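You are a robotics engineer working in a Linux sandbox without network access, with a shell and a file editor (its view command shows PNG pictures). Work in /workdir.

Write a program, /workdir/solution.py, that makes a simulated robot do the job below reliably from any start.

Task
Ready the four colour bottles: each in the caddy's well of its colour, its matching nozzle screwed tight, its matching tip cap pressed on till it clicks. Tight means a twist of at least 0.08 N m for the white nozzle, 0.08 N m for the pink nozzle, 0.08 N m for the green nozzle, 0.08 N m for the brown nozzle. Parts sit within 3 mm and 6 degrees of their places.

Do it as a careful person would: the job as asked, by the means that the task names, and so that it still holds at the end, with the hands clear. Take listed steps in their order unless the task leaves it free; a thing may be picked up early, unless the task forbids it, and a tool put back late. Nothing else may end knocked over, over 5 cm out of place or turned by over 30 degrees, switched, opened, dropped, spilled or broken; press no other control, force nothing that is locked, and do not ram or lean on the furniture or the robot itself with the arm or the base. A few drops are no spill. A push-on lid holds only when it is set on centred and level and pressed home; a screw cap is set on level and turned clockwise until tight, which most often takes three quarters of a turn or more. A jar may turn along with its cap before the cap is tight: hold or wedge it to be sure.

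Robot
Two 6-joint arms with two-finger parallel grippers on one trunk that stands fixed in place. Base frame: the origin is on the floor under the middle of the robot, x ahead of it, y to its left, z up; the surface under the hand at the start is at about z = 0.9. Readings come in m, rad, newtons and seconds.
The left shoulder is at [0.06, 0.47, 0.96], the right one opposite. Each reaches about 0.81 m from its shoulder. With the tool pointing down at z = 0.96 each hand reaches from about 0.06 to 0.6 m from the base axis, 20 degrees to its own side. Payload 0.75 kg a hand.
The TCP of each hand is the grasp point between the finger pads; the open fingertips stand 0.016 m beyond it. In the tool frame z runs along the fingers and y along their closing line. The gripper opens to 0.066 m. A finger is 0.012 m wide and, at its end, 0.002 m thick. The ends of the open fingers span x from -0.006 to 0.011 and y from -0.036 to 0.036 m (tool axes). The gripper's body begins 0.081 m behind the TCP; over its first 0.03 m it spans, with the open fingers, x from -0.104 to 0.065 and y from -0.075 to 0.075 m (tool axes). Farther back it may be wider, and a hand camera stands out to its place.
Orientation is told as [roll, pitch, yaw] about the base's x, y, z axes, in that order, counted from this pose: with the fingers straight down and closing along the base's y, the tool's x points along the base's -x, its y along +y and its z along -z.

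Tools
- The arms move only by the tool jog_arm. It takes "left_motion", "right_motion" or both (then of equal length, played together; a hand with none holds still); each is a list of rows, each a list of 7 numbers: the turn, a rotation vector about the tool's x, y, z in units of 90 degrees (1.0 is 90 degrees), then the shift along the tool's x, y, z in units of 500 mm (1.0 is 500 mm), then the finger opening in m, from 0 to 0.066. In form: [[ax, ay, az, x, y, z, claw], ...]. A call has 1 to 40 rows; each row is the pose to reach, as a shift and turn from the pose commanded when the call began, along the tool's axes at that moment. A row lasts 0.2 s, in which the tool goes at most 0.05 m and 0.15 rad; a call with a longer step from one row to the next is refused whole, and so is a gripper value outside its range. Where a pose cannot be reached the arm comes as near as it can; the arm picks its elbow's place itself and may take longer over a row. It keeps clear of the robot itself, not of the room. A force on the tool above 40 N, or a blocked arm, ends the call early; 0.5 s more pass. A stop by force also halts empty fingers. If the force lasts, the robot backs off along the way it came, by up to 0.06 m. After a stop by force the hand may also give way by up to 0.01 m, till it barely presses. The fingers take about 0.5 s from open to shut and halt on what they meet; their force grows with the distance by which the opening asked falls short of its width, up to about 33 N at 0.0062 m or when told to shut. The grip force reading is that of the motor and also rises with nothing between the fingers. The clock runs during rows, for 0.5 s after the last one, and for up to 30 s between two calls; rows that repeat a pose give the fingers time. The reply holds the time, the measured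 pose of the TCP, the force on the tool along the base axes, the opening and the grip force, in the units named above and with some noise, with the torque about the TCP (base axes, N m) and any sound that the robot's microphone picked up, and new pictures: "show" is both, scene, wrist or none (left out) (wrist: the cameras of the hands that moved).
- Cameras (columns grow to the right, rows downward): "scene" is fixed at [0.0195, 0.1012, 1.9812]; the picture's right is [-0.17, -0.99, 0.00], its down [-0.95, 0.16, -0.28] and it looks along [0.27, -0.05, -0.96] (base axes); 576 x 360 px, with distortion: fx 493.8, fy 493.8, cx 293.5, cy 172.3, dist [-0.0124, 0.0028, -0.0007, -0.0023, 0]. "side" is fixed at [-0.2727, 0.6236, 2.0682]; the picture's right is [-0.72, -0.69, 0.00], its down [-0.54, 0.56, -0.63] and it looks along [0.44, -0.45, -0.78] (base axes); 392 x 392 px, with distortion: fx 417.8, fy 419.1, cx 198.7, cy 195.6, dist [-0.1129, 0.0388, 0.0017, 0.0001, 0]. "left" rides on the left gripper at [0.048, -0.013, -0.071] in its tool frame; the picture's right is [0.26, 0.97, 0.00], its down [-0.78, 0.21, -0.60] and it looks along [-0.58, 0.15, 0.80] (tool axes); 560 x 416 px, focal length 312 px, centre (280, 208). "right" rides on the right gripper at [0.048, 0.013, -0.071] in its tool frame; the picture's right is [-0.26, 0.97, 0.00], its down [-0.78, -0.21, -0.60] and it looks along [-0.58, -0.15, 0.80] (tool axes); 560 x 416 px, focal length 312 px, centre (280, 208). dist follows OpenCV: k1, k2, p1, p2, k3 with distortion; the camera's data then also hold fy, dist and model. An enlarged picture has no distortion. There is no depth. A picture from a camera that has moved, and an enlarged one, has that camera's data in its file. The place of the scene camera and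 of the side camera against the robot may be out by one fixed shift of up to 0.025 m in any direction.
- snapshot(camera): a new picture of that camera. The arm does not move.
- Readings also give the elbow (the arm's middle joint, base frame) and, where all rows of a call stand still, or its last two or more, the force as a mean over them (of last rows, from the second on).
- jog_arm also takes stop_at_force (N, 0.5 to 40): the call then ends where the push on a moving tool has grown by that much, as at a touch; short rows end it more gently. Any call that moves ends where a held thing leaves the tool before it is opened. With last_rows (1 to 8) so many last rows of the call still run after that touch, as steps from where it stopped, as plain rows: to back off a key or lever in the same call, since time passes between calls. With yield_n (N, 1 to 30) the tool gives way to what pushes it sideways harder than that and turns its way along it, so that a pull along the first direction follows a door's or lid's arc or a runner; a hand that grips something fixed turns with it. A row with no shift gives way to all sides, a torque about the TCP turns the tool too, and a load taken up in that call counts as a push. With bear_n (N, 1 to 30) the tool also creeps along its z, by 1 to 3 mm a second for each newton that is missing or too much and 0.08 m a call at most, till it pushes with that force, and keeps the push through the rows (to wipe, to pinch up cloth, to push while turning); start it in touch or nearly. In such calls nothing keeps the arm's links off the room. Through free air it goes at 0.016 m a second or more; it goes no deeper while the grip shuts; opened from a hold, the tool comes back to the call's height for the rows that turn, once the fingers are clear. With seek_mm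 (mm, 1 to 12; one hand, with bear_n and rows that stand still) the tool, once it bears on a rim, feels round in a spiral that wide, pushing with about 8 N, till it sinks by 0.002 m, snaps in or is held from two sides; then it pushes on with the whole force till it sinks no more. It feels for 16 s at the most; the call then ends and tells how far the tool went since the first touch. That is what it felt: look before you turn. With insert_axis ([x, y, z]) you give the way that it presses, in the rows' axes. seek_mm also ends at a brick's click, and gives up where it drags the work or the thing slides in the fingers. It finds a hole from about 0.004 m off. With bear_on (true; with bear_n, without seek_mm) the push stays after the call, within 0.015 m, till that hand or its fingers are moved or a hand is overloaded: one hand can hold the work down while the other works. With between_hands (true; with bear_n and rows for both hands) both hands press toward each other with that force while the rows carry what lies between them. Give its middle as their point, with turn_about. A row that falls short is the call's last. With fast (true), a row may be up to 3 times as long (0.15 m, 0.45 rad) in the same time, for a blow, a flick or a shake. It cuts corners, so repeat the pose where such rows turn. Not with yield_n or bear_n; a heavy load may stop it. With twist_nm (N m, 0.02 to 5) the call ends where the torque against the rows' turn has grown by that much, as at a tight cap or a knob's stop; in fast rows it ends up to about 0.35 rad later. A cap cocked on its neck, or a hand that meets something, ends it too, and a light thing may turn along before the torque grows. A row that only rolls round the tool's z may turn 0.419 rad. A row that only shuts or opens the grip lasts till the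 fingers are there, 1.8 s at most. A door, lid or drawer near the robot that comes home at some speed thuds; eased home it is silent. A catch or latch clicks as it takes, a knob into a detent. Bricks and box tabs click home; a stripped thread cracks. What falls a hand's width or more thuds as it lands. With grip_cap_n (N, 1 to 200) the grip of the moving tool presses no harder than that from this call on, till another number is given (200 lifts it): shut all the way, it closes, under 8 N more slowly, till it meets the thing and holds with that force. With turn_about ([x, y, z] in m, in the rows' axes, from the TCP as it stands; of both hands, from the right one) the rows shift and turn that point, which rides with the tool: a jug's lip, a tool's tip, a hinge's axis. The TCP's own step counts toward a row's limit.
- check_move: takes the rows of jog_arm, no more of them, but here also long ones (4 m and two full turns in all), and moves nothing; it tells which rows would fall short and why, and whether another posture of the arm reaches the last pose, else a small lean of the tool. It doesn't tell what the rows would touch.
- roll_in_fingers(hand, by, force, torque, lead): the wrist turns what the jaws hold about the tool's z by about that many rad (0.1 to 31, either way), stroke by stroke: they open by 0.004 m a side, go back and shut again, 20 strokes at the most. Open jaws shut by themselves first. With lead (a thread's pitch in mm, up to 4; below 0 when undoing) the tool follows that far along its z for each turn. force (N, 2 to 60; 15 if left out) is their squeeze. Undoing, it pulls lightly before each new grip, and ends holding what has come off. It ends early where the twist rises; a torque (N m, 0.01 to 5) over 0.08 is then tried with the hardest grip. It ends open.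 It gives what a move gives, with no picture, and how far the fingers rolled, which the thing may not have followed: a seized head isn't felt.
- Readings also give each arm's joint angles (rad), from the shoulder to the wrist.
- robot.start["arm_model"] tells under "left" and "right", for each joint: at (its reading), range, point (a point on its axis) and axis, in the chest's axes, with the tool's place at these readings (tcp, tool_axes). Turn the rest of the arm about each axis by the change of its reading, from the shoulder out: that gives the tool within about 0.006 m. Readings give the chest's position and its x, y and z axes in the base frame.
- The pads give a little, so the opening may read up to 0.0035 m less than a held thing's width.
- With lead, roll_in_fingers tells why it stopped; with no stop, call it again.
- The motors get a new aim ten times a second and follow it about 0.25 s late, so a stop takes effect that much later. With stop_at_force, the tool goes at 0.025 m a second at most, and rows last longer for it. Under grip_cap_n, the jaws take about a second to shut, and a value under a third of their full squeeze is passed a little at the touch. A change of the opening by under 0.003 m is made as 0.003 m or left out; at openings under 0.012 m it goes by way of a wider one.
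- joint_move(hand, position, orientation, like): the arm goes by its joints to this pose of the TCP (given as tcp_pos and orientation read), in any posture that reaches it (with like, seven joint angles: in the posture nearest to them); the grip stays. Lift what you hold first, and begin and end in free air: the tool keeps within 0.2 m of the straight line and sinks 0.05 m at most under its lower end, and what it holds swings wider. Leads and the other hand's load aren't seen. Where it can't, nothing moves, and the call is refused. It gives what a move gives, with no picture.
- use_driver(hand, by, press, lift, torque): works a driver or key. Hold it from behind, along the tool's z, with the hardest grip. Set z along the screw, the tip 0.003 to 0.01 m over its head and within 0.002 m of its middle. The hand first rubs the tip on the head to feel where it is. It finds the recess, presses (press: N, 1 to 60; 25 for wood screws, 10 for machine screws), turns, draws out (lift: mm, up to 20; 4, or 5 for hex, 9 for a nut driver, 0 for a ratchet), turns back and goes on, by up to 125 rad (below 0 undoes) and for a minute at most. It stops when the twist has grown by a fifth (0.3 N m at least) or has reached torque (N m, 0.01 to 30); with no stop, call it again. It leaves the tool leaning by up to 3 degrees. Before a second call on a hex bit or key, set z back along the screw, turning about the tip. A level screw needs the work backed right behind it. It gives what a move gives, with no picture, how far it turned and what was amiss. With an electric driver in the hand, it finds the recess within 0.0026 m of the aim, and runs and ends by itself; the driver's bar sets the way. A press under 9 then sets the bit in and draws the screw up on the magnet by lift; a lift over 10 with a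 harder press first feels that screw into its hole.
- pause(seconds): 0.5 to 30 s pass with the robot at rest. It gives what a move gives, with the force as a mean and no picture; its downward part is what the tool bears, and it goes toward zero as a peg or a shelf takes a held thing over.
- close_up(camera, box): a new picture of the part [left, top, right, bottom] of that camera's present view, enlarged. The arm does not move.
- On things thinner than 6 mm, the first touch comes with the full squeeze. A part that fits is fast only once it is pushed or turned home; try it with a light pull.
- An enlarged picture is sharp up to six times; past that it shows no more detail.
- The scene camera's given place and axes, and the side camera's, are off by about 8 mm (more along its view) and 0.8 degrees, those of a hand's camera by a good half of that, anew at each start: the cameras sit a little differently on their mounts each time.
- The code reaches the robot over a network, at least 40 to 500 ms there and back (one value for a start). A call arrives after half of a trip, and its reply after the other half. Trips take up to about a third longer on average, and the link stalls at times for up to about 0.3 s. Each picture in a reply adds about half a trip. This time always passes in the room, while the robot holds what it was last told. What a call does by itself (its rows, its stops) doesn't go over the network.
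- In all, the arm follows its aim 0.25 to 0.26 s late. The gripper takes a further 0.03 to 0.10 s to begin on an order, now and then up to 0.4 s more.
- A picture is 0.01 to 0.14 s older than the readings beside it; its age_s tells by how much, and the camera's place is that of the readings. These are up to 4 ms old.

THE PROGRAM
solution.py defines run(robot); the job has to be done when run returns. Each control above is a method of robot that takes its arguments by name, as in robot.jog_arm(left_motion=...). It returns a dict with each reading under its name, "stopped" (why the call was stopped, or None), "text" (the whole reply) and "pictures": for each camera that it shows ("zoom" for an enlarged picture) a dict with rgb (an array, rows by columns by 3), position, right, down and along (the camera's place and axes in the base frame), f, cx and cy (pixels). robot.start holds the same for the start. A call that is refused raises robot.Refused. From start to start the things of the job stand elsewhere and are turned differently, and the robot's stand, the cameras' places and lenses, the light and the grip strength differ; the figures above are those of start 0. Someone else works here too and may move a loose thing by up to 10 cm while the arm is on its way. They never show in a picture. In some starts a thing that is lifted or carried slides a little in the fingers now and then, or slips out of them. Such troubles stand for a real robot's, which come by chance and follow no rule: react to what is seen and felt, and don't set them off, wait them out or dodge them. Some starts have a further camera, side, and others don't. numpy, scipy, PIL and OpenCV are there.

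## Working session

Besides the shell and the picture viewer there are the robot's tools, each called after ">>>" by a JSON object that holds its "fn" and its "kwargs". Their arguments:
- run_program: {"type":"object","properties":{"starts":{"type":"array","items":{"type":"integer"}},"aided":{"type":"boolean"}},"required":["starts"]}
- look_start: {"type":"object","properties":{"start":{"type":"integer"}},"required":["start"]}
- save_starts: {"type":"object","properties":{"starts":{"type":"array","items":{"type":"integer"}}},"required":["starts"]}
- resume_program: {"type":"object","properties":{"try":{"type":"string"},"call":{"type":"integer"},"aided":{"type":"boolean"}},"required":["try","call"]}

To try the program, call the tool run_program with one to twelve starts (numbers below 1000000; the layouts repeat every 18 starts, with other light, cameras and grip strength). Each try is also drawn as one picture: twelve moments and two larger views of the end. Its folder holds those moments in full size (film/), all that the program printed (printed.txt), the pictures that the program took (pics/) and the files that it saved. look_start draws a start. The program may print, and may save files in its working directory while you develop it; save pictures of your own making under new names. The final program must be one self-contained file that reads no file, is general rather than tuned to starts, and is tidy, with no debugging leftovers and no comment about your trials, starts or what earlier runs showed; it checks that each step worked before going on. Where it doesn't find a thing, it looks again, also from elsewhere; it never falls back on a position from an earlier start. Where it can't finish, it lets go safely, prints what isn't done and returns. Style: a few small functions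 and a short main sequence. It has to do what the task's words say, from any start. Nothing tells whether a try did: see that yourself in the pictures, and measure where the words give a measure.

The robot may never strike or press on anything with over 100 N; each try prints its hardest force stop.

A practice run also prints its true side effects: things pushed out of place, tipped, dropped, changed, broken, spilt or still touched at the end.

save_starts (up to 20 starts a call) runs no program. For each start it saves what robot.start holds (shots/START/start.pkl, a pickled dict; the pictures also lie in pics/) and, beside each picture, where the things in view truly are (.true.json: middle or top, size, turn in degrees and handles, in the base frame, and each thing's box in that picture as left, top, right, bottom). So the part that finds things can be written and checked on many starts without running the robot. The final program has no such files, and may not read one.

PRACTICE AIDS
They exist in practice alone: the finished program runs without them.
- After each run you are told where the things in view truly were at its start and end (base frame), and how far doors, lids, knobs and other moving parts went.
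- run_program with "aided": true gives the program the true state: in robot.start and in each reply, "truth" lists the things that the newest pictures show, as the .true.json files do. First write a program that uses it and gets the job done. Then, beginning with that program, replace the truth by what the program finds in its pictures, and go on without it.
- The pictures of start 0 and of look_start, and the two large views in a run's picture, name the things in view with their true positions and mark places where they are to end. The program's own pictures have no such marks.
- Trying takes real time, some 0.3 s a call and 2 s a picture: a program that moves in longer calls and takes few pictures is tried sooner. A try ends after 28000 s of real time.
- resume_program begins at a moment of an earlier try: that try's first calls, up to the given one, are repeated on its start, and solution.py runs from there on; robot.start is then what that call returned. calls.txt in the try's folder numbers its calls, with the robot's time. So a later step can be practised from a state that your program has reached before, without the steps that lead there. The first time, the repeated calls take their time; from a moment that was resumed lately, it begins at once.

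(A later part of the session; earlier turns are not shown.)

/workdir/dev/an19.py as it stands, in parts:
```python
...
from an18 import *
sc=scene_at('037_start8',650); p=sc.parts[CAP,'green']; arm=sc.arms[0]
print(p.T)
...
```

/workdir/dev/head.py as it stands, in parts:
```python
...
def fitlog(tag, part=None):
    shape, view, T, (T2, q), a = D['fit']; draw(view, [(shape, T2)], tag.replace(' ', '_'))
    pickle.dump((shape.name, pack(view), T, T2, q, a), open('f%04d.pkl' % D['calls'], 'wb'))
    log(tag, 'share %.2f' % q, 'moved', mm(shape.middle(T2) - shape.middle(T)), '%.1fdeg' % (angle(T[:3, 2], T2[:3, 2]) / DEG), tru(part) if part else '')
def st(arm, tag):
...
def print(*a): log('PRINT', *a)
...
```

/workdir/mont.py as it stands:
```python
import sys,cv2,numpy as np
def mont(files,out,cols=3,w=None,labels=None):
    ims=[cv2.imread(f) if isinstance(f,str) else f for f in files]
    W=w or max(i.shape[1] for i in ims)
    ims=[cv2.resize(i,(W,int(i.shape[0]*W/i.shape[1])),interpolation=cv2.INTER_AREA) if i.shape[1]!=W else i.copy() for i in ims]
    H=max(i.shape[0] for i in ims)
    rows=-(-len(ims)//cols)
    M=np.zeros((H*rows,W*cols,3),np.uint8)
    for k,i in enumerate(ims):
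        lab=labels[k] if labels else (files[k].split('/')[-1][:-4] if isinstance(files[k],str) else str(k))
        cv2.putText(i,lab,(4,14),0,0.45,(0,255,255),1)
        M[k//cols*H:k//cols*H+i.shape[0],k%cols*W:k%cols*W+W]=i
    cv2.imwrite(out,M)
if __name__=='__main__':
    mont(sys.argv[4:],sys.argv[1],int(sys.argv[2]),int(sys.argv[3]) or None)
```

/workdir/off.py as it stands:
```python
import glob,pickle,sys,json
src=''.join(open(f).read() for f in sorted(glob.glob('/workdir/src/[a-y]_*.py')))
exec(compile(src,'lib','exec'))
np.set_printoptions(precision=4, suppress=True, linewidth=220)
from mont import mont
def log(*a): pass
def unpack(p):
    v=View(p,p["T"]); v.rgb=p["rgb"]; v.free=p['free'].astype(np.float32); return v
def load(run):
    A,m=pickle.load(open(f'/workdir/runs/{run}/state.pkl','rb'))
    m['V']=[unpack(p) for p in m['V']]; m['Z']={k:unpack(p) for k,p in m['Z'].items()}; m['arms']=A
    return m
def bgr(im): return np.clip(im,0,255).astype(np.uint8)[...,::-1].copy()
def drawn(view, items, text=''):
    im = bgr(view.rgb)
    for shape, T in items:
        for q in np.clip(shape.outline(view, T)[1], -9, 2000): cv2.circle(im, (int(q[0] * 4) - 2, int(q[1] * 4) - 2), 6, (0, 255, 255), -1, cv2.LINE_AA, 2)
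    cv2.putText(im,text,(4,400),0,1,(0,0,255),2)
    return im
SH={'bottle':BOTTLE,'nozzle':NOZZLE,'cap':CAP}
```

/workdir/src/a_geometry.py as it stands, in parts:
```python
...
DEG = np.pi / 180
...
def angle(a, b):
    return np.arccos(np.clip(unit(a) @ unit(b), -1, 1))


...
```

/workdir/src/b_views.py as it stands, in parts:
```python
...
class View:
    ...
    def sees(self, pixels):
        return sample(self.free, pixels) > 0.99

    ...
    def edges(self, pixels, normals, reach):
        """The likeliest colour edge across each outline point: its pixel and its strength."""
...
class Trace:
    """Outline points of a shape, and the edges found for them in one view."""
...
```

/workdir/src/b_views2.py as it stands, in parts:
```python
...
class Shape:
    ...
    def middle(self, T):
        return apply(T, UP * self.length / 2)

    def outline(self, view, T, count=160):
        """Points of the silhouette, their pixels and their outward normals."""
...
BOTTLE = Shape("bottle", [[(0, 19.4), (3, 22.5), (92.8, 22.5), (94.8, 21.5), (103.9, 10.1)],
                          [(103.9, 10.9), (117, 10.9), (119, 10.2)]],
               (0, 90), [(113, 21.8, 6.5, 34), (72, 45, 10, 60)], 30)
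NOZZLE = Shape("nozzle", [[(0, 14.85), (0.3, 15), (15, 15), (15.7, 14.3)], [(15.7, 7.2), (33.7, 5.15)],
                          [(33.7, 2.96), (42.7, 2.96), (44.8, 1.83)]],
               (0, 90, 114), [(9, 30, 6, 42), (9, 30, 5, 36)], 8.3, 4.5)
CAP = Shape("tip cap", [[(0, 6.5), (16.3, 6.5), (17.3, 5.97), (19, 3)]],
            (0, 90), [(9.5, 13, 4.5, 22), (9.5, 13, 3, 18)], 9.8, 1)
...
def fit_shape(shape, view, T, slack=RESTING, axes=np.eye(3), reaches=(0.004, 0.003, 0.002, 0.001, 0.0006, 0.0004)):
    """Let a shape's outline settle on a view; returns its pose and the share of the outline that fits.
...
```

View /workdir/runs/038_start13/film.png

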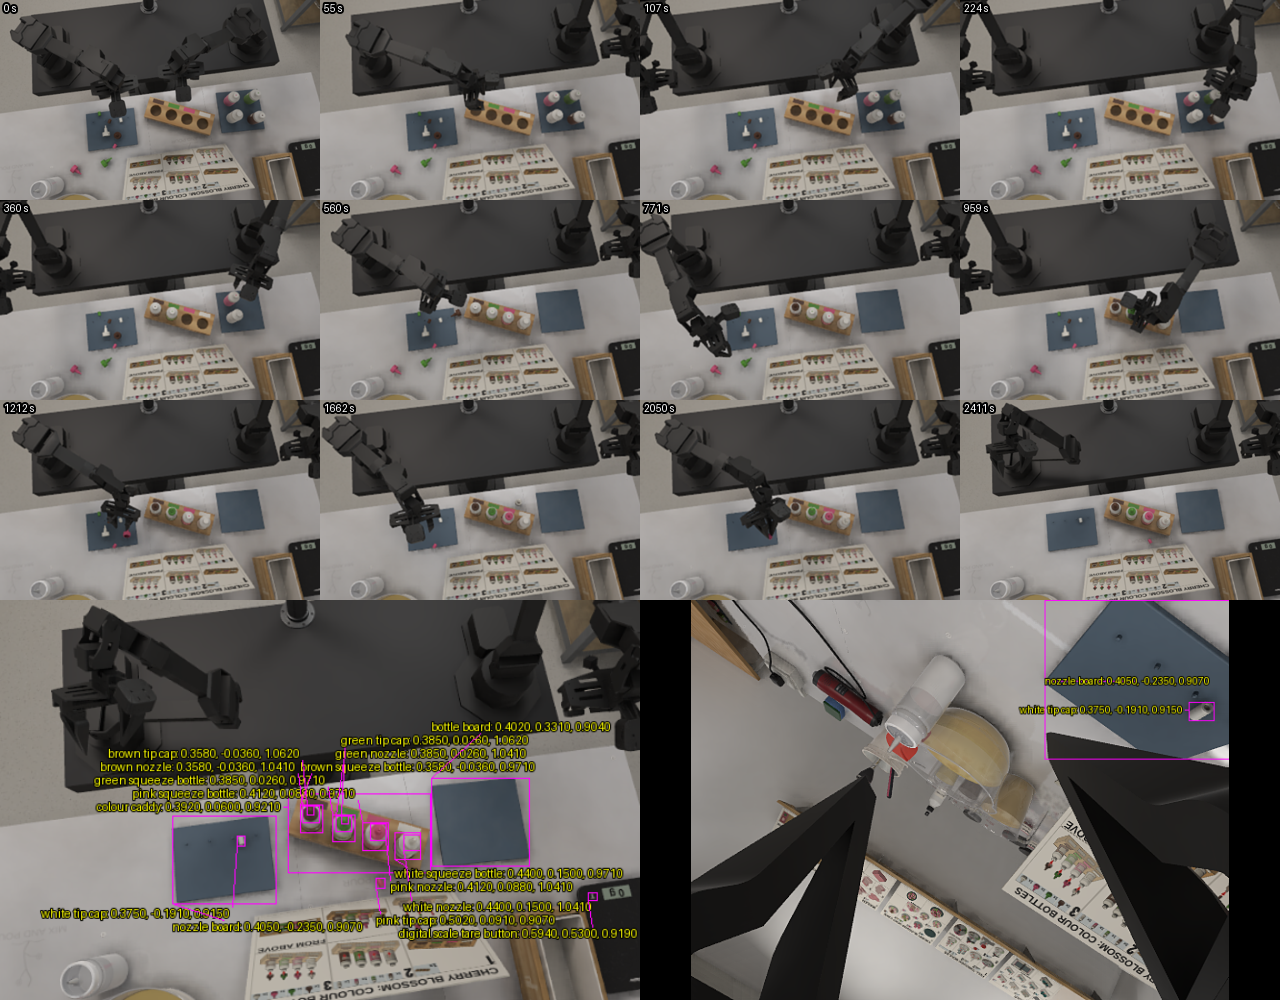

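```bash
cd /workdir && sed -n '/calibrated/p' runs/038_start13/log.txt | cut -c1-260; awk '$1>=218 && $1<=330' runs/038_start13/log.txt | cut -c1-150; python3 mont.py v/m.png 4 380 runs/038_start13/d0222* runs/038_start13/d023* runs/038_start13/d0289* runs/038_start13/d0291* runs/038_start13/d0313* runs/038_start13/d0407*
```

```text
  49   123  calibrated [0.3 0.3 0.3 0.5 0.4 0.4 0.3 0.3 0.3 0.3 0.3 0.2 0.3 0.3] [0.394 0.068 0.942] [0.392, 0.061, 0.921] [array([0.97 , 0.998, 1.032], dtype=float32), array([0.972, 0.993, 1.037], dtype=float32)]
 218   420  observe white bottle share 0.98 moved [ 0.7 -0.1  0.4] 0.4deg est-truth [0.5 8.  0.9] z0.9710 tilt 0/0
 218   420  == saved ready_bottle white bottle True
 218   420  plan brown nozzle right lean 15 roll 0 None
 222   434  observe brown nozzle share 0.99 moved [-0.2 -1.1  0.4] 0.4deg est-truth [6.2 5.8 0.9] z0.9300 tilt 0/0
 228   440  closed in [-0.2 -1.1 -1.7] right p [ 443.1 -205.4  926.4] F [-2.9 -3.1  1.1] M [ 0.04 -0.06 -0.04] w 41.8
 231   443  hold brown nozzle share 1.00 moved [-1.3  0.6  2. ] 0.6deg est-truth [ 6.   5.8 -0.1] z0.9550 tilt 1/1
 234   450  hold brown nozzle share 0.60 moved [ 3.5  6.3 -3.8] 1.5deg est-truth [ 8.3 11.9 -4. ] z1.0670 tilt 1/2
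 243   458  observe brown bottle share 1.00 moved [ 0.6 -0.1  0. ] 0.3deg est-truth [3.2 6.3 0.5] z0.9710 tilt 0/0
 246   462    push [-0. -0. -4.] off [-0.2  0.1  6.8] [ 0.6 -0.6  0.1] right p [ 357.3  -34.2 1048.8] F [-1.1 -0.2 11.1] M [-0.1  -0.12  0.02] w 28.8
 247   464    push [-0. -0. -8.] off [ 0.2 -1.2 -2.4] [-0.4  0.4 -0.1] right p [ 357.7  -35.4 1039.6] F [-1.5 -0.5 11.4] M [ 0.07 -0.15  0.05] w 28.8
 247   464  lowered -4.4 right p [ 357.7  -35.4 1039.6] F [-1.5 -0.5 11.4] M [ 0.07 -0.15  0.05] w 28.8
 249   466  !! jog_arm None heard: thud
 251   467  observe brown nozzle share 0.51 moved [-0.7 -1.   0.4] 5.4deg est-truth [  4.4  95.6 131.1] z0.9140 tilt 95/0
 253   471  observe brown nozzle share 0.42 moved [ 0.6  1.8 -1.1] 2.0deg est-truth [  4.4  95.6 131.1] z0.9140 tilt 95/0
 253   471  PRINT the brown nozzle does not sit in its place
 255   475  inspect nozzle brown share 0.48 moved [17.7  3.6  0.3] 0.6deg 
 289   548  inspect nozzle brown share 0.85 moved [  4.2 -12.  -10.9] 113.4deg est-truth [ 5.4  7.2 -3.2] z0.9140 tilt 95/113
 289   548  plan brown nozzle right lean 75 roll 1 None
 291   555  observe brown nozzle share 0.43 moved [-0.5  0.6 -0.2] 2.0deg est-truth [ 5.4  7.2 -3.2] z0.9140 tilt 95/113
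 291   555  PRINT the brown nozzle is no longer where it was
 293   560  inspect nozzle brown share 0.87 moved [-0.7 -0.4 -9.6] 113.7deg est-truth [ 5.2  7.4 -3.1] z0.9140 tilt 95/114
 293   560  plan brown nozzle right lean 75 roll 1 None
 295   567  observe brown nozzle share 0.47 moved [-0.3 -0.2 -0.3] 2.3deg est-truth [ 5.2  7.4 -3.1] z0.9140 tilt 95/114
 295   567  PRINT the brown nozzle is no longer where it was
 297   572  inspect nozzle brown share 0.89 moved [ -0.5  -0.4 -10.1] 113.8deg est-truth [ 5.2  7.5 -3.1] z0.9140 tilt 95/114
 297   572  plan brown nozzle right lean 75 roll 1 None
 300   580  observe brown nozzle share 0.58 moved [ 0.7  0.6 -0.2] 0.3deg est-truth [ 5.2  7.5 -3.1] z0.9140 tilt 95/114
 300   580  PRINT the brown nozzle is no longer where it was
 302   585  inspect nozzle brown share 0.87 moved [ 0.3  0.2 -9.4] 113.7deg est-truth [ 6.1  8.4 -3.1] z0.9140 tilt 95/114
 302   585  plan brown nozzle right lean 75 roll 1 None
 304   593  observe brown nozzle share 0.61 moved [-0.4  0.8 -0.3] 0.5deg est-truth [ 5.6  9.2 -3.4] z0.9140 tilt 95/114
 310   599  closed in [-0.2  0.3  0.1] right p [ 356.2 -109.4  925.6] F [-2.4 -1.5  1. ] M [-0.01  0.06  0.03] w 41.5
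 313   602  hold brown nozzle share 0.62 moved [ 2.9 -5.4 -2.4] 31.4deg est-truth [ 5.5  8.8 -3.8] z0.9460 tilt 93/108
 316   612  hold brown nozzle share 0.76 moved [ 5.  -9.1  2.6] 37.3deg est-truth [6.1 1.  0.8] z1.0760 tilt 18/38
 325   621  observe brown bottle share 0.97 moved [-1.7  0.3 -0.1] 0.0deg est-truth [2.5 5.6 0.4] z0.9710 tilt 0/0
```

View /workdir/v/m.png

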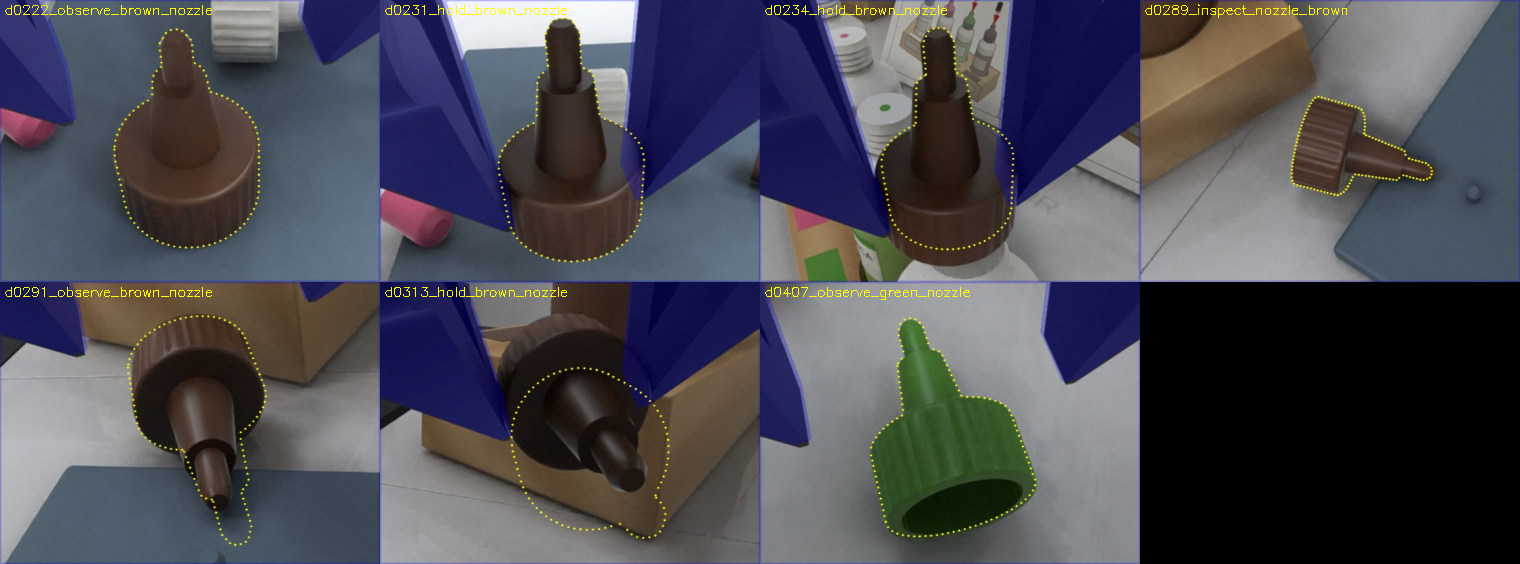

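```bash
cd /workdir && awk '($1>=1009 && $1<=1125) || ($1>=1152 && $1<=1290)' runs/038_start13/log.txt | cut -c1-150 | sed 's/ right p / /; s/M \[.*//' 
```

```text
1009  1826  observe white nozzle share 0.88 moved [-0.1 -0.9  1.1] 0.5deg est-truth [-0.1  7.8  0.7] z1.0410 tilt 0/2
1009  1826  == saved ready_nozzle white nozzle True
1009  1826  plan brown tip cap right lean 90 roll 0 None
1014  1844  observe brown tip cap share 0.99 moved [-1.2  0.  -0.7] 0.8deg est-truth [ 6.3  6.8 -1.1] z0.9150 tilt 90/90
1023  1853  closed in [ 0.2 -0.3  0.3] [ 375.  -232.3  926. ] F [0.1 0.2 1.4] 
1026  1856  hold brown tip cap share 1.00 moved [-0.3 -0.1  1.2] 0.8deg est-truth [ 6.   6.7 -0.5] z0.9440 tilt 90/90
1029  1862  hold brown tip cap share 0.98 moved [-1.2  2.5  0.3] 0.4deg est-truth [2.2 8.4 2.9] z1.0870 tilt 0/0
1033  1866  observe brown nozzle share 0.76 moved [ 0.1 -4.2  0.2] 0.3deg est-truth [ 3.2  2.9 -0.2] z1.0410 tilt 0/0
1037  1871    push [-0. -0. -4.] off [ 0.  -0.3 13.7] [ 2.  -0.4 -0.2] [ 364.4  -46.  1076.7] F [ 0.2 -1.3 14. ] 
1038  1872    push [-0. -0. -8.] off [ 0.5 -0.4 11.1] [ 1.8 -0.1 -0. ] [ 364.9  -46.1 1074.1] F [ 1.2 -1.4 14.3] 
1038  1872  lowered 9.5 [ 364.9  -46.1 1074.1] F [ 1.2 -1.4 14.3] 
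1041  1875  hold brown tip cap share 0.95 moved [-0.5  0.6  1.8] 13.6deg est-truth [2.7 8.8 2.8] z1.0870 tilt 15/14
1044  1877  observe brown nozzle share 0.76 moved [ 0.4 -0.9  0.2] 0.2deg est-truth [ 3.6  2.  -0.2] z1.0410 tilt 0/0
1048  1882    push [-0. -0. -4.] off [ 0.5  0.5 13.4] [ 1.9 -0.7 -0.2] [ 365.5  -46.2 1077.9] F [ 1.7 -0.3 15.2] 
1049  1883    push [-0. -0. -8.] off [ 0.5  0.4 13. ] [ 1.5 -0.1 -0.4] [ 365.5  -46.3 1077.5] F [ 1.3 -2.8 17.2] 
1049  1883  lowered 11.3 [ 365.5  -46.3 1077.5] F [ 1.3 -2.8 17.2] 
1052  1886  hold brown tip cap share 1.00 moved [ 0.5 -1.4  0.2] 3.4deg est-truth [2.9 7.5 1.4] z1.0870 tilt 4/3
1054  1887  observe brown nozzle share 0.74 moved [0.2 0.  0.1] 0.0deg est-truth [ 3.8  2.1 -0.3] z1.0410 tilt 0/0
1057  1892    push [-0. -0. -4.] off [-0.2  1.  13.1] [ 1.7 -0.4 -0.2] [ 364.4  -44.1 1078.2] F [ 1.3  0.7 14.9] 
1058  1893    push [-0. -0. -8.] off [-0.2  0.9 13. ] [ 1.8 -0.5 -0.3] [ 364.4  -44.2 1078. ] F [ 0.3  1.2 18.3] 
1058  1893  lowered 11.3 [ 364.4  -44.2 1078. ] F [ 0.3  1.2 18.3] 
1059  1894  PRINT the brown tip cap does not go into its place
1066  1907  lowered -1.7 [ 436.  -158.5  924.6] F [-0.7  0.2  3.2] 
1071  1915  inspect tip cap brown share 0.92 moved [ 1.8  0.6 -3.6] 89.8deg est-truth [ 7.   8.  -0.5] z0.9150 tilt 90/90
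1071  1915  plan brown tip cap right lean 90 roll 0 None
1074  1924  observe brown tip cap share 1.00 moved [-2.5 -0.8 -1.1] 0.3deg est-truth [ 4.5  7.2 -1.6] z0.9150 tilt 90/90
1085  1935  closed in [ 0.5 -0.5 -0.8] [ 437.1 -160.4  924.4] F [-1.1 -0.9  1.8] 
1088  1938  hold brown tip cap share 1.00 moved [-0.   0.5  2. ] 0.0deg est-truth [ 4.3  7.1 -1. ] z0.9440 tilt 90/90
1091  1945  hold brown tip cap share 0.92 moved [-1.8  1.8  0.1] 0.5deg est-truth [2.3 8.5 1.9] z1.0850 tilt 1/1
1098  1951  observe brown nozzle share 0.64 moved [-0.3 -1.3  0.1] 0.3deg est-truth [ 3.5  0.8 -0.3] z1.0410 tilt 0/0
1106  1960    push [-0. -0. -4.] off [ 0.8 -0.  13.2] [ 1.9 -0.4 -0.3] [ 365.   -46.5 1076.7] F [ 0.1 -1.2 12.2] 
1107  1961    push [-0. -0. -8.] off [ 2.2 -1.2  8.6] [ 1.1 -0.4 -0.5] [ 366.5  -47.6 1072.1] F [ 0.3 -1.6 12.7] 
1107  1961  lowered 6.8 [ 366.5  -47.6 1072.1] F [ 0.3 -1.6 12.7] 
1110  1963  hold brown tip cap share 0.77 moved [ 1.1 -5.9 -2.3] 19.3deg est-truth [ 3.7  2.2 -2.7] z1.0870 tilt 27/19
1113  1966  observe brown nozzle share 0.68 moved [ 0.5 -1.2 -0. ] 0.2deg est-truth [ 3.  -0.4 -0.4] z1.0410 tilt 0/1
1117  1971  lowered 0.7 [ 363.6  -38.7 1070.1] F [ 1.7 -0.4  4.2] 
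1118  1972    push [-0. -0. -8.] off [-0.1  0.  -1.1] [-0.  -0.3  0. ] [ 363.5  -38.7 1069. ] F [-0.8 -2.5 10.8] 
1119  1974    push [ -0.  -0. -14.] off [ 0.1  0.1 -2. ] [-0.2  0.3 -0.2] [ 363.6  -38.6 1068.1] F [ 0.8 -0.1 14.3] 
1120  1975    push [ -0.  -0. -20.] off [-0.   0.1 -2.2] [-0.3  0.2 -0.2] [ 363.5  -38.6 1068. ] F [ 0.6 -0.1 21.3] 
1121  1976    !! jog_arm None heard: snap
1121  1976    push [ -0.  -0. -25.] off [ 0.3  0.3 -4. ] [-0.4  0.1 -0. ] [ 363.9  -38.4 1066.1] F [ 0.6  1.1 25.4] 
1122  1977  pressed True [ 364.2  -38.3 1066.1] F [0.2 0.7 3.4] 
1125  1981  == saved ready_cap brown tip cap True
1125  1981  plan green tip cap right lean 90 roll 1 None
1152  2024  == saved ready_cap green tip cap True
1152  2024  plan pink tip cap right lean 60 roll 1 None
1156  2037  observe pink tip cap share 1.00 moved [ 0.8 -1.6  0.8] 0.4deg est-truth [7.9 6.4 1.4] z0.9140 tilt 89/90
1160  2042  closed in [-0.8 -0.2  0.2] [ 483.4 -217.9  927.3] F [ 2.4  2.  -0.8] 
1163  2044  hold pink tip cap share 1.02 moved [-1.5  0.4  0.7] 1.8deg est-truth [6.7 7.9 1.3] z0.9460 tilt 90/88
1167  2057  hold pink tip cap share 0.87 moved [-0.1 -0.2  2.6] 6.7deg est-truth [-0.3  5.9  5.3] z1.0930 tilt 2/6
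1171  2060  observe pink nozzle share 1.00 moved [-0.2  0.4  0. ] 0.0deg est-truth [ 1.5  7.3 -0.4] z1.0410 tilt 0/0
1178  2068    push [-0. -0. -4.] off [ 0.4  0.2 15.8] [ 1.2 -1.3  0.2] [ 403.6   93.4 1075. ] F [ 0.9  1.2 12.1] 
1179  2070    push [-0. -0. -8.] off [ 0.7  0.2 15.8] [ 1.  -1.6  0.2] [ 403.8   93.3 1075. ] F [ 1.   2.8 17.3] 
1179  2070  lowered 14.2 [ 403.8   93.3 1075. ] F [ 1.   2.8 17.3] 
1182  2072  hold pink tip cap share 0.74 moved [-3.3 -0.7 12.2] 36.7deg est-truth [-1.2  5.7  4.5] z1.0890 tilt 5/1
1189  2079  observe pink nozzle share 1.03 moved [ 0.4 -0.9  0. ] 0.4deg est-truth [ 1.   7.4 -0.4] z1.0410 tilt 0/0
1199  2089    push [-0. -0. -4.] off [-0.  -0.1 17.1] [ 1.4 -1.3  0.4] [ 404.2   92.2 1074.9] F [ 0.   2.4 14.8] 
1200  2090    push [-0. -0. -8.] off [-0.1 -1.1 16.9] [ 0.9 -1.6  0.2] [ 404.2   91.2 1074.7] F [-1.5 -0.6 19.6] 
1200  2090  lowered 15.3 [ 404.2   91.2 1074.7] F [-1.5 -0.6 19.6] 
1203  2093  hold pink tip cap share 0.72 moved [-4.6 -1.2 14.7] 36.5deg est-truth [-0.5  5.8  4. ] z1.0800 tilt 5/3
1212  2101  observe pink nozzle share 1.00 moved [-0.2  1.1  0. ] 0.1deg est-truth [ 1.8  7.6 -0.4] z1.0410 tilt 0/0
1219  2109    push [-0. -0. -4.] off [-0.2 -0.9 16.8] [ 1.4 -1.5  0.1] [ 403.    92.8 1074.4] F [-0.2  3.4 15.6] 
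1220  2110    push [-0. -0. -8.] off [-0.8 -1.1  6.3] [ 0.7 -0.4 -0.2] [ 402.3   92.6 1063.9] F [-0.7 -0.1 13.5] 
1220  2110  lowered 4.4 [ 402.3   92.6 1063.9] F [-0.7 -0.1 13.5] 
1221  2111  PRINT the pink tip cap does not go into its place
1232  2131    push [-0. -0. -4.] off [ 1.3 -0.4  4.7] [ 0.4 -0.5 -0.2] [ 443.6 -158.3  928.2] F [-0.3 -1.8 11.3] 
1233  2132    push [-0. -0. -8.] off [ 0.9 -0.8  3.7] [ 0.2 -0.4 -0.2] [ 443.2 -158.7  927.2] F [-1.9 -2.4 13.9] 
1233  2132  lowered 1.8 [ 443.2 -158.7  927.2] F [-1.9 -2.4 13.9] 
1238  2139  inspect tip cap pink share 1.00 moved [ 0.9  1.9 -1.4] 90.0deg est-truth [ 5.4  6.6 -0.5] z0.9150 tilt 90/90
1238  2139  plan pink tip cap right lean 75 roll 1 None
1240  2145  observe pink tip cap share 1.00 moved [0.8 1.1 0.6] 0.1deg est-truth [6.2 7.7 0.1] z0.9150 tilt 90/90
1244  2150  closed in [ 0.5 -0.4 -0.9] [ 443.6 -157.8  926.3] F [2.9 3.4 0.4] 
1247  2153  hold pink tip cap share 1.00 moved [0.3 0.8 0.1] 1.3deg est-truth [ 7.4  8.3 -0.5] z0.9430 tilt 90/91
1250  2163  hold pink tip cap share 0.98 moved [-3.2 -0.2  4.7] 10.0deg est-truth [-2.2  5.5  3.7] z1.0920 tilt 1/10
1256  2168  observe pink nozzle share 0.97 moved [-0.2 -0.6  0. ] 0.2deg est-truth [ 1.6  6.9 -0.4] z1.0410 tilt 0/0
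1266  2179    push [-0. -0. -4.] off [ 0.8 -1.   6.7] [ 0.2 -0.8 -0.4] [ 405.2   92.  1065. ] F [-1.6 -0.6  6.3] 
1267  2180    push [-0. -0. -8.] off [ 0.9 -0.3  6.2] [ 0.4 -1.1 -0.1] [ 405.4   92.7 1064.5] F [-0.7  2.9 12.4] 
1267  2180  lowered 4.4 [ 405.4   92.7 1064.5] F [-0.7  2.9 12.4] 
1270  2182  hold pink tip cap share 0.79 moved [-7.1 -1.7  9.6] 30.4deg est-truth [-8.4  4.6 13.7] z1.0830 tilt 9/31
1273  2185  observe pink nozzle share 0.83 moved [-0.3 -0.2  0.1] 0.2deg est-truth [ 2.3  7.8 -0.3] z1.0410 tilt 0/0
1276  2189  lowered 1.4 [ 415.2   97.  1052.7] F [-0.4  0.8  1.4] 
1277  2190    push [-0. -0. -8.] off [-0.1  0.1 -2.8] [-0.1  0.  -0.1] [ 415.1   97.1 1049.9] F [-1.  -1.3 10.6] 
1278  2192    push [ -0.  -0. -14.] off [-0.2  0.3 -2.8] [-0.2 -0.1  0.1] [ 414.9   97.3 1049.8] F [-0.1  1.2 15.5] 
1279  2193    push [ -0.  -0. -20.] off [-0.2  0.5 -2.9] [-0.2 -0.1  0.1] [ 415.    97.5 1049.8] F [-0.8  0.6 24.3] 
1280  2194    push [ -0.  -0. -25.] off [-0.2  0.5 -2.9] [-0.4 -0.1  0.1] [ 415.    97.5 1049.8] F [-0.8  1.7 29.5] 
1281  2196    push [ -0.  -0. -30.] off [-0.1  0.4 -2.9] [-0.4 -0.2  0.2] [ 415.    97.4 1049.8] F [-0.3  1.4 33.8] 
1282  2197  pressed False [ 413.7   98.2 1050. ] F [-1.5  1.5  3.8] 
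1284  2199  !! jog_arm None heard: thud
1286  2201  observe pink tip cap share 0.43 moved [2.6 0.5 0.2] 0.1deg est-truth [-88.8   4.7 155.7] z0.9070 tilt 90/0
1289  2213  PRINT the right arm did not get to [ 0.27 -0.47  1.17]
1290  2216  PRINT the right arm did not get to [ 0.27 -0.47  1.17]
```

```bash
cd /workdir/runs/038_start13 && python3 ../../mont.py ../../v/m.png 4 400 d1026* d1029* d1033* d1110* d1163* d1167* d1171* d1182* d1250* d1270* d0430* d1113*
```

```text
(no output)
```

View /workdir/v/m.png

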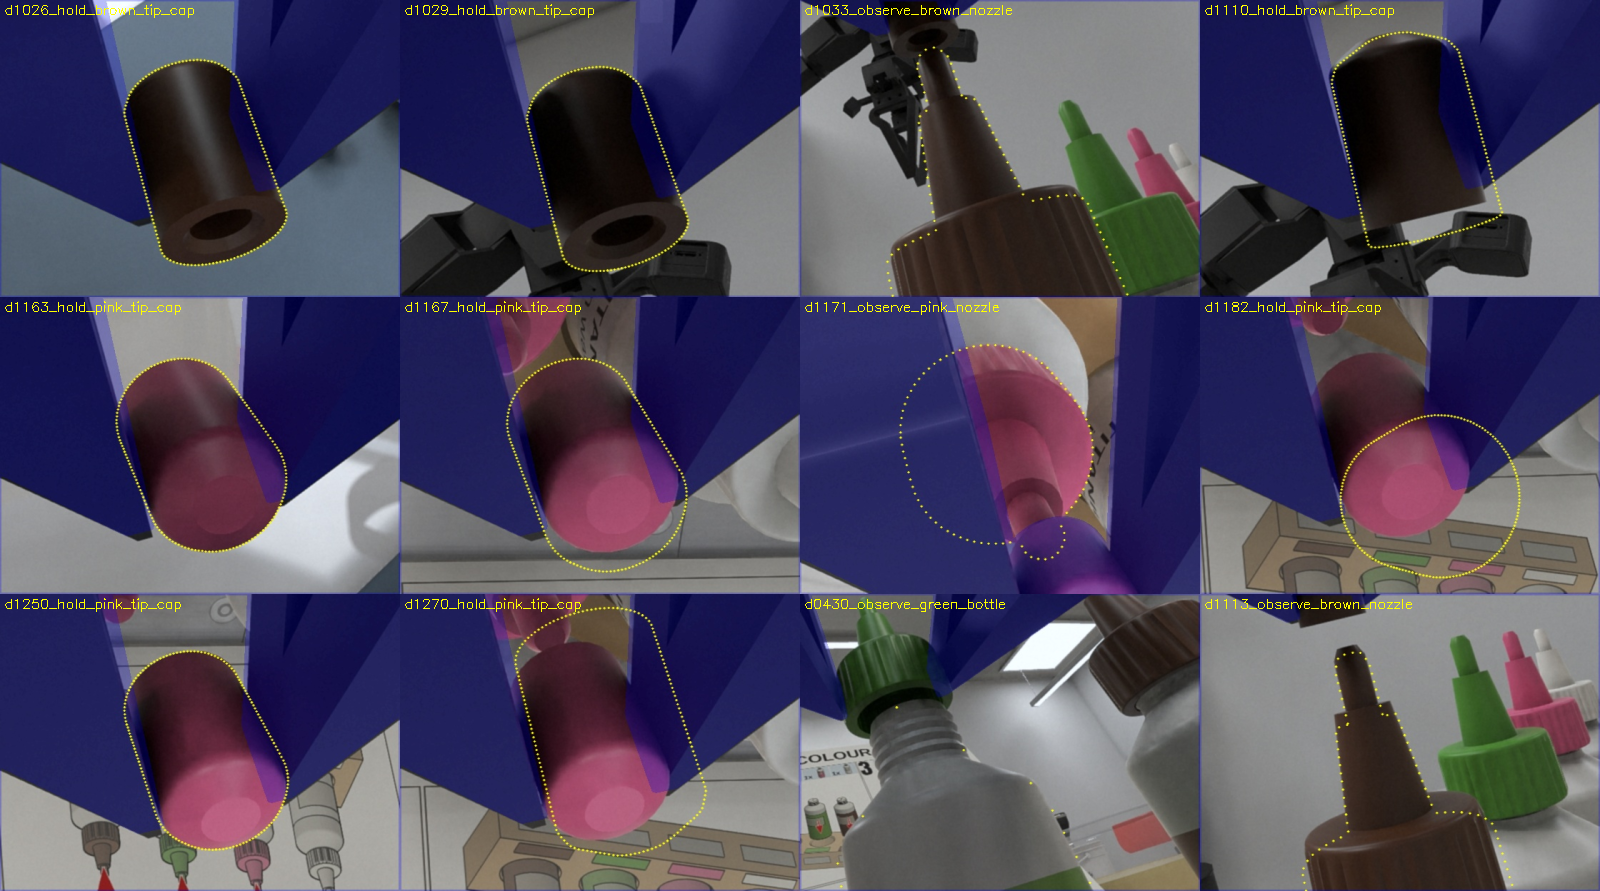

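```bash
cd /workdir && cat > dev/fits.py <<'E'
import sys,warnings,re,os; sys.path.insert(0,'/workdir'); warnings.simplefilter('ignore')
from off import *
SHP={s.name:s for s in (BOTTLE,NOZZLE,CAP)}
def getfit(run,n):
    name,p,T,T2,q,a=pickle.load(open(f'/workdir/runs/{run}/f{n:04d}.pkl','rb'))
    v=unpack(p); v.image=p['rgb'].astype(np.float32); return SHP[name],v,T,T2,q,a
def entries(run):
    for l in open(f'/workdir/runs/{run}/log.txt'):
        m=re.match(r'\s*(\d+)\s+\d+\s+(observe|hold|inspect) (.*) share ([\d.]+) .*?deg(?: est-truth \[(.*?)\] z([\d.]+) tilt (\S+)/(\d+))?',l)
        if m and os.path.exists(f'/workdir/runs/{run}/f{int(m[1]):04d}.pkl'):
            yield dict(run=run,n=int(m[1]),kind=m[2],what=m[3],share=float(m[4]),off=None if m[5] is None else np.array(m[5].split(),float),tilt=m[7] and float(m[7]),z=m[6] and float(m[6]))
E
cat > dev/an20.py <<'E'
from fits import *
for run,n in [('038_start13',k) for k in (1182,1270,1167,1163,1029,234,231,1009,218,918+4)]+[('037_start8',k) for k in (770,788,520,602)]:
    try: sh,v,T,T2,q,a=getfit(run,n)
    except Exception as e: continue
    pixel=norm(sh.middle(T2)-v.T[:3,3])/v.f
    pts,px,nr=sh.outline(v,T2); ok=v.sees(px)
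    f,s=v.edges(px,nr,max(1.5,.0004/pixel))
    g=norm(v.image[:,1:]-v.image[:,:-1],axis=-1)
    print(run,n,sh.name,'px %.3f'%(pixel*1e3),'share %.2f'%q,'shown',ok.sum(),'noise %.2f'%np.median(g),'strength pct',np.percentile(s[ok],[5,15,30,50,70,90]).round(1))
E
cd dev && python3 an20.py; ls ../runs/038_start13/pics | head -3; ls ../runs/038_start13/pics | wc -l; du -sh ../runs; df -h /workdir | tail -1
```

```text
038_start13 1182 tip cap px 0.063 share 0.74 shown 121 noise 1.41 strength pct [ 1.5  2.   3.5  7.7 25.  42.5]
038_start13 1270 tip cap px 0.063 share 0.79 shown 118 noise 1.41 strength pct [ 1.3  2.   2.8  4.5 17.2 38.7]
038_start13 1167 tip cap px 0.066 share 0.87 shown 89 noise 1.41 strength pct [ 2.   2.8  4.4 10.9 23.9 34.5]
038_start13 1163 tip cap px 0.069 share 1.02 shown 86 noise 1.41 strength pct [ 33.6  47.5  58.3  66.2  76.1 118.6]
038_start13 1029 tip cap px 0.076 share 0.98 shown 90 noise 1.41 strength pct [ 7.3 11.9 21.9 33.2 44.7 72.5]
038_start13 234 nozzle px 0.148 share 0.60 shown 92 noise 1.41 strength pct [ 1.1  1.5  2.8  5.2 18.4 61.3]
038_start13 231 nozzle px 0.134 share 1.00 shown 78 noise 1.41 strength pct [ 21.   25.6  30.5  35.9  57.2 118.1]
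038_start13 1009 nozzle px 0.114 share 0.88 shown 90 noise 1.41 strength pct [ 1.6  3.7  7.9 13.7 18.6 28.1]
038_start13 218 bottle px 0.228 share 0.98 shown 66 noise 1.41 strength pct [15.9 23.  27.  31.9 41.8 52.7]
037_start8 770 tip cap px 0.085 share 1.00 shown 160 noise 1.41 strength pct [30.  33.7 46.1 51.3 54.9 62.2]
037_start8 788 tip cap px 0.073 share 0.99 shown 85 noise 1.41 strength pct [20.1 30.3 32.8 36.2 47.3 72.2]
037_start8 520 bottle px 0.170 share 0.83 shown 35 noise 1.41 strength pct [ 2.9  4.2  6.6 26.3 32.8 73.9]
037_start8 602 nozzle px 0.151 share 0.87 shown 105 noise 1.73 strength pct [ 2.5  4.8  8.1 12.5 18.4 35.4]
000_left.json
000_left.png
000_right.json
436
2.2G	../runs
/dev/vda        252G  3.7G   78G   5% /
```

```bash
cd /workdir && cat >> dev/fits.py <<'E'
def pic(v,items,text='',extra=()):
    im=bgr(v.image); im[v.free<1]=im[v.free<1]//4*3+np.array([50,0,0],np.uint8)
    for (sh,T),c in zip(items,[(0,255,255),(0,0,255),(0,255,0)]):
        for q in np.clip(sh.outline(v,T)[1],-9,2000): cv2.circle(im,(int(q[0]*4)-2,int(q[1]*4)-2),5,c,-1,cv2.LINE_AA,2)
    for q in extra: cv2.circle(im,(int(q[0]*4)-2,int(q[1]*4)-2),5,(0,255,0),-1,cv2.LINE_AA,2)
    im=im[::-1,::-1].copy(); cv2.putText(im,text,(4,24),0,.75,(0,255,255),2); return im
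def sheet(ims,cols=4,w=400,out='/workdir/v/m.png'):
    ims=[cv2.resize(i,(w,w*416//560),interpolation=cv2.INTER_AREA) for i in ims]; ims+=[ims[0]*0]*(-len(ims)%cols)
    cv2.imwrite(out,np.vstack([np.hstack(ims[k:k+cols]) for k in range(0,len(ims),cols)]))
E
cat > dev/an20.py <<'E'
from fits import *
ims=[]
for n in (1167,1029,1250):
    sh,v,T,T2,q,a=getfit('038_start13',n)
    R=(0.004, 0.003, 0.002, 0.001, 0.0006, 0.0004)
    for k in (0,1,3,6):
        Tk=fit_shape(sh,v,T,*a,R[:k])[0] if k else T
        pixel=norm(sh.middle(T)-v.T[:3,3])/v.f
        tr=Trace(v,*sh.outline(v,Tk),R[min(k,5)]/pixel,2)
        ims.append(pic(v,[(sh,Tk)],'%d k%d %s %.1f'%(n,k,(a[1].T@(sh.middle(Tk)-sh.middle(T))*1e3).round(1),angle(Tk[:3,2],T[:3,2])/DEG),tr.found))
sheet(ims)
E
cd dev && python3 an20.py
```

```text
Traceback (most recent call last):
  File "/workdir/dev/an20.py", line 7, in <module>
    Tk=fit_shape(sh,v,T,*a,R[:k])[0] if k else T
       ~~~~~~~~~^^^^^^^^^^^^^^^^^
TypeError: fit_shape() takes from 3 to 6 positional arguments but 7 were given
```

View /workdir/v/m.png

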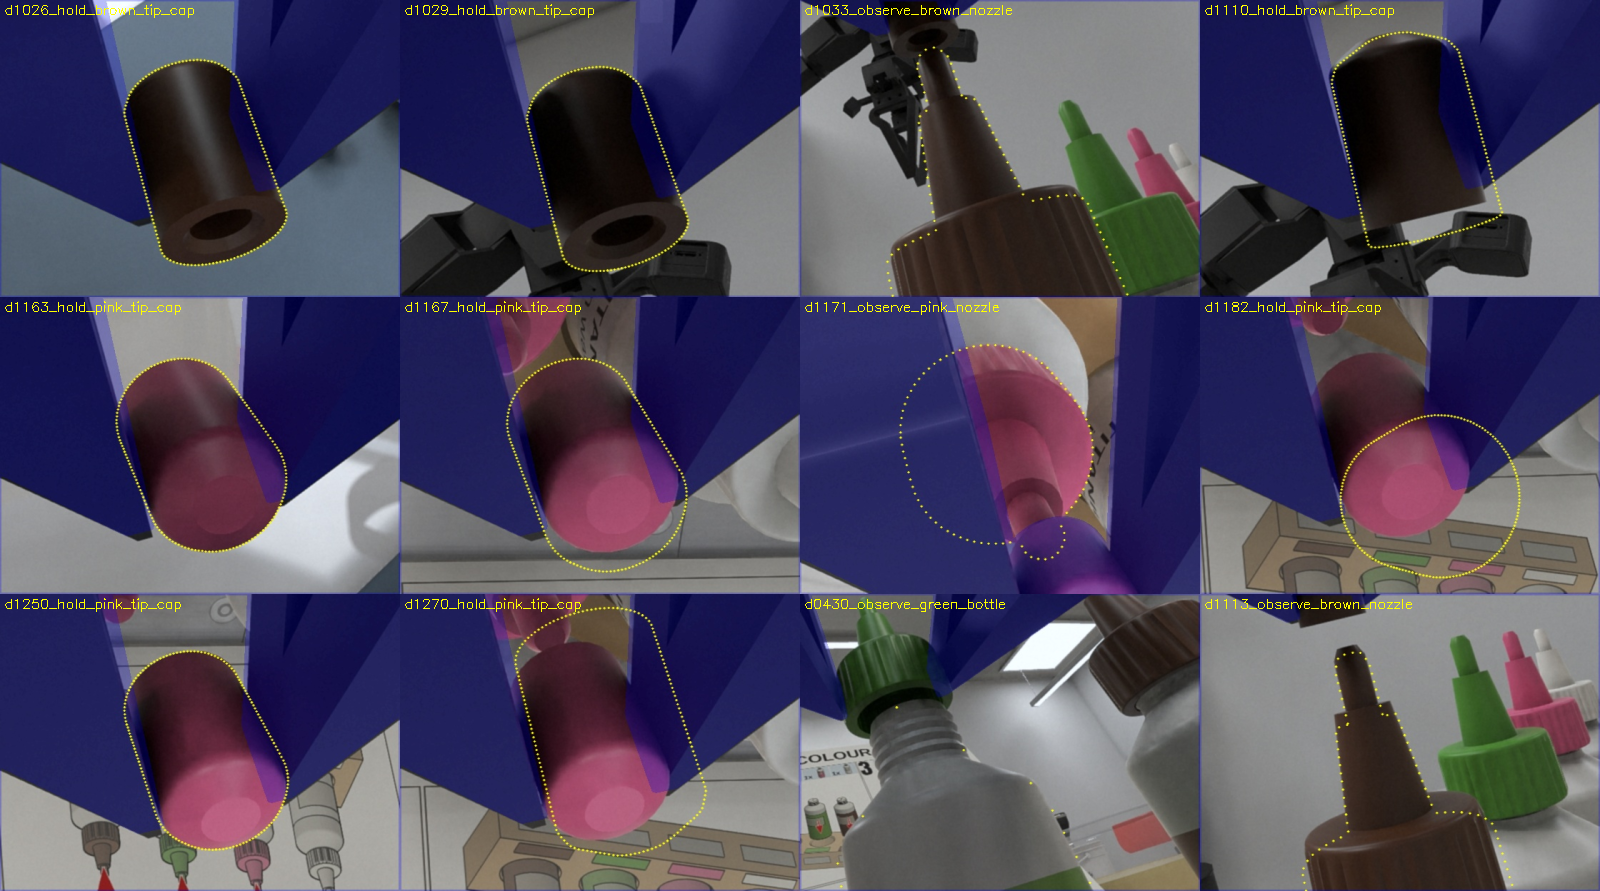

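```bash
cd /workdir/dev && sed -i 's/fit_shape(sh,v,T,\*a,R/fit_shape(sh,v,T,*a[:2],R/' an20.py && python3 an20.py
```

```text
(no output)
```

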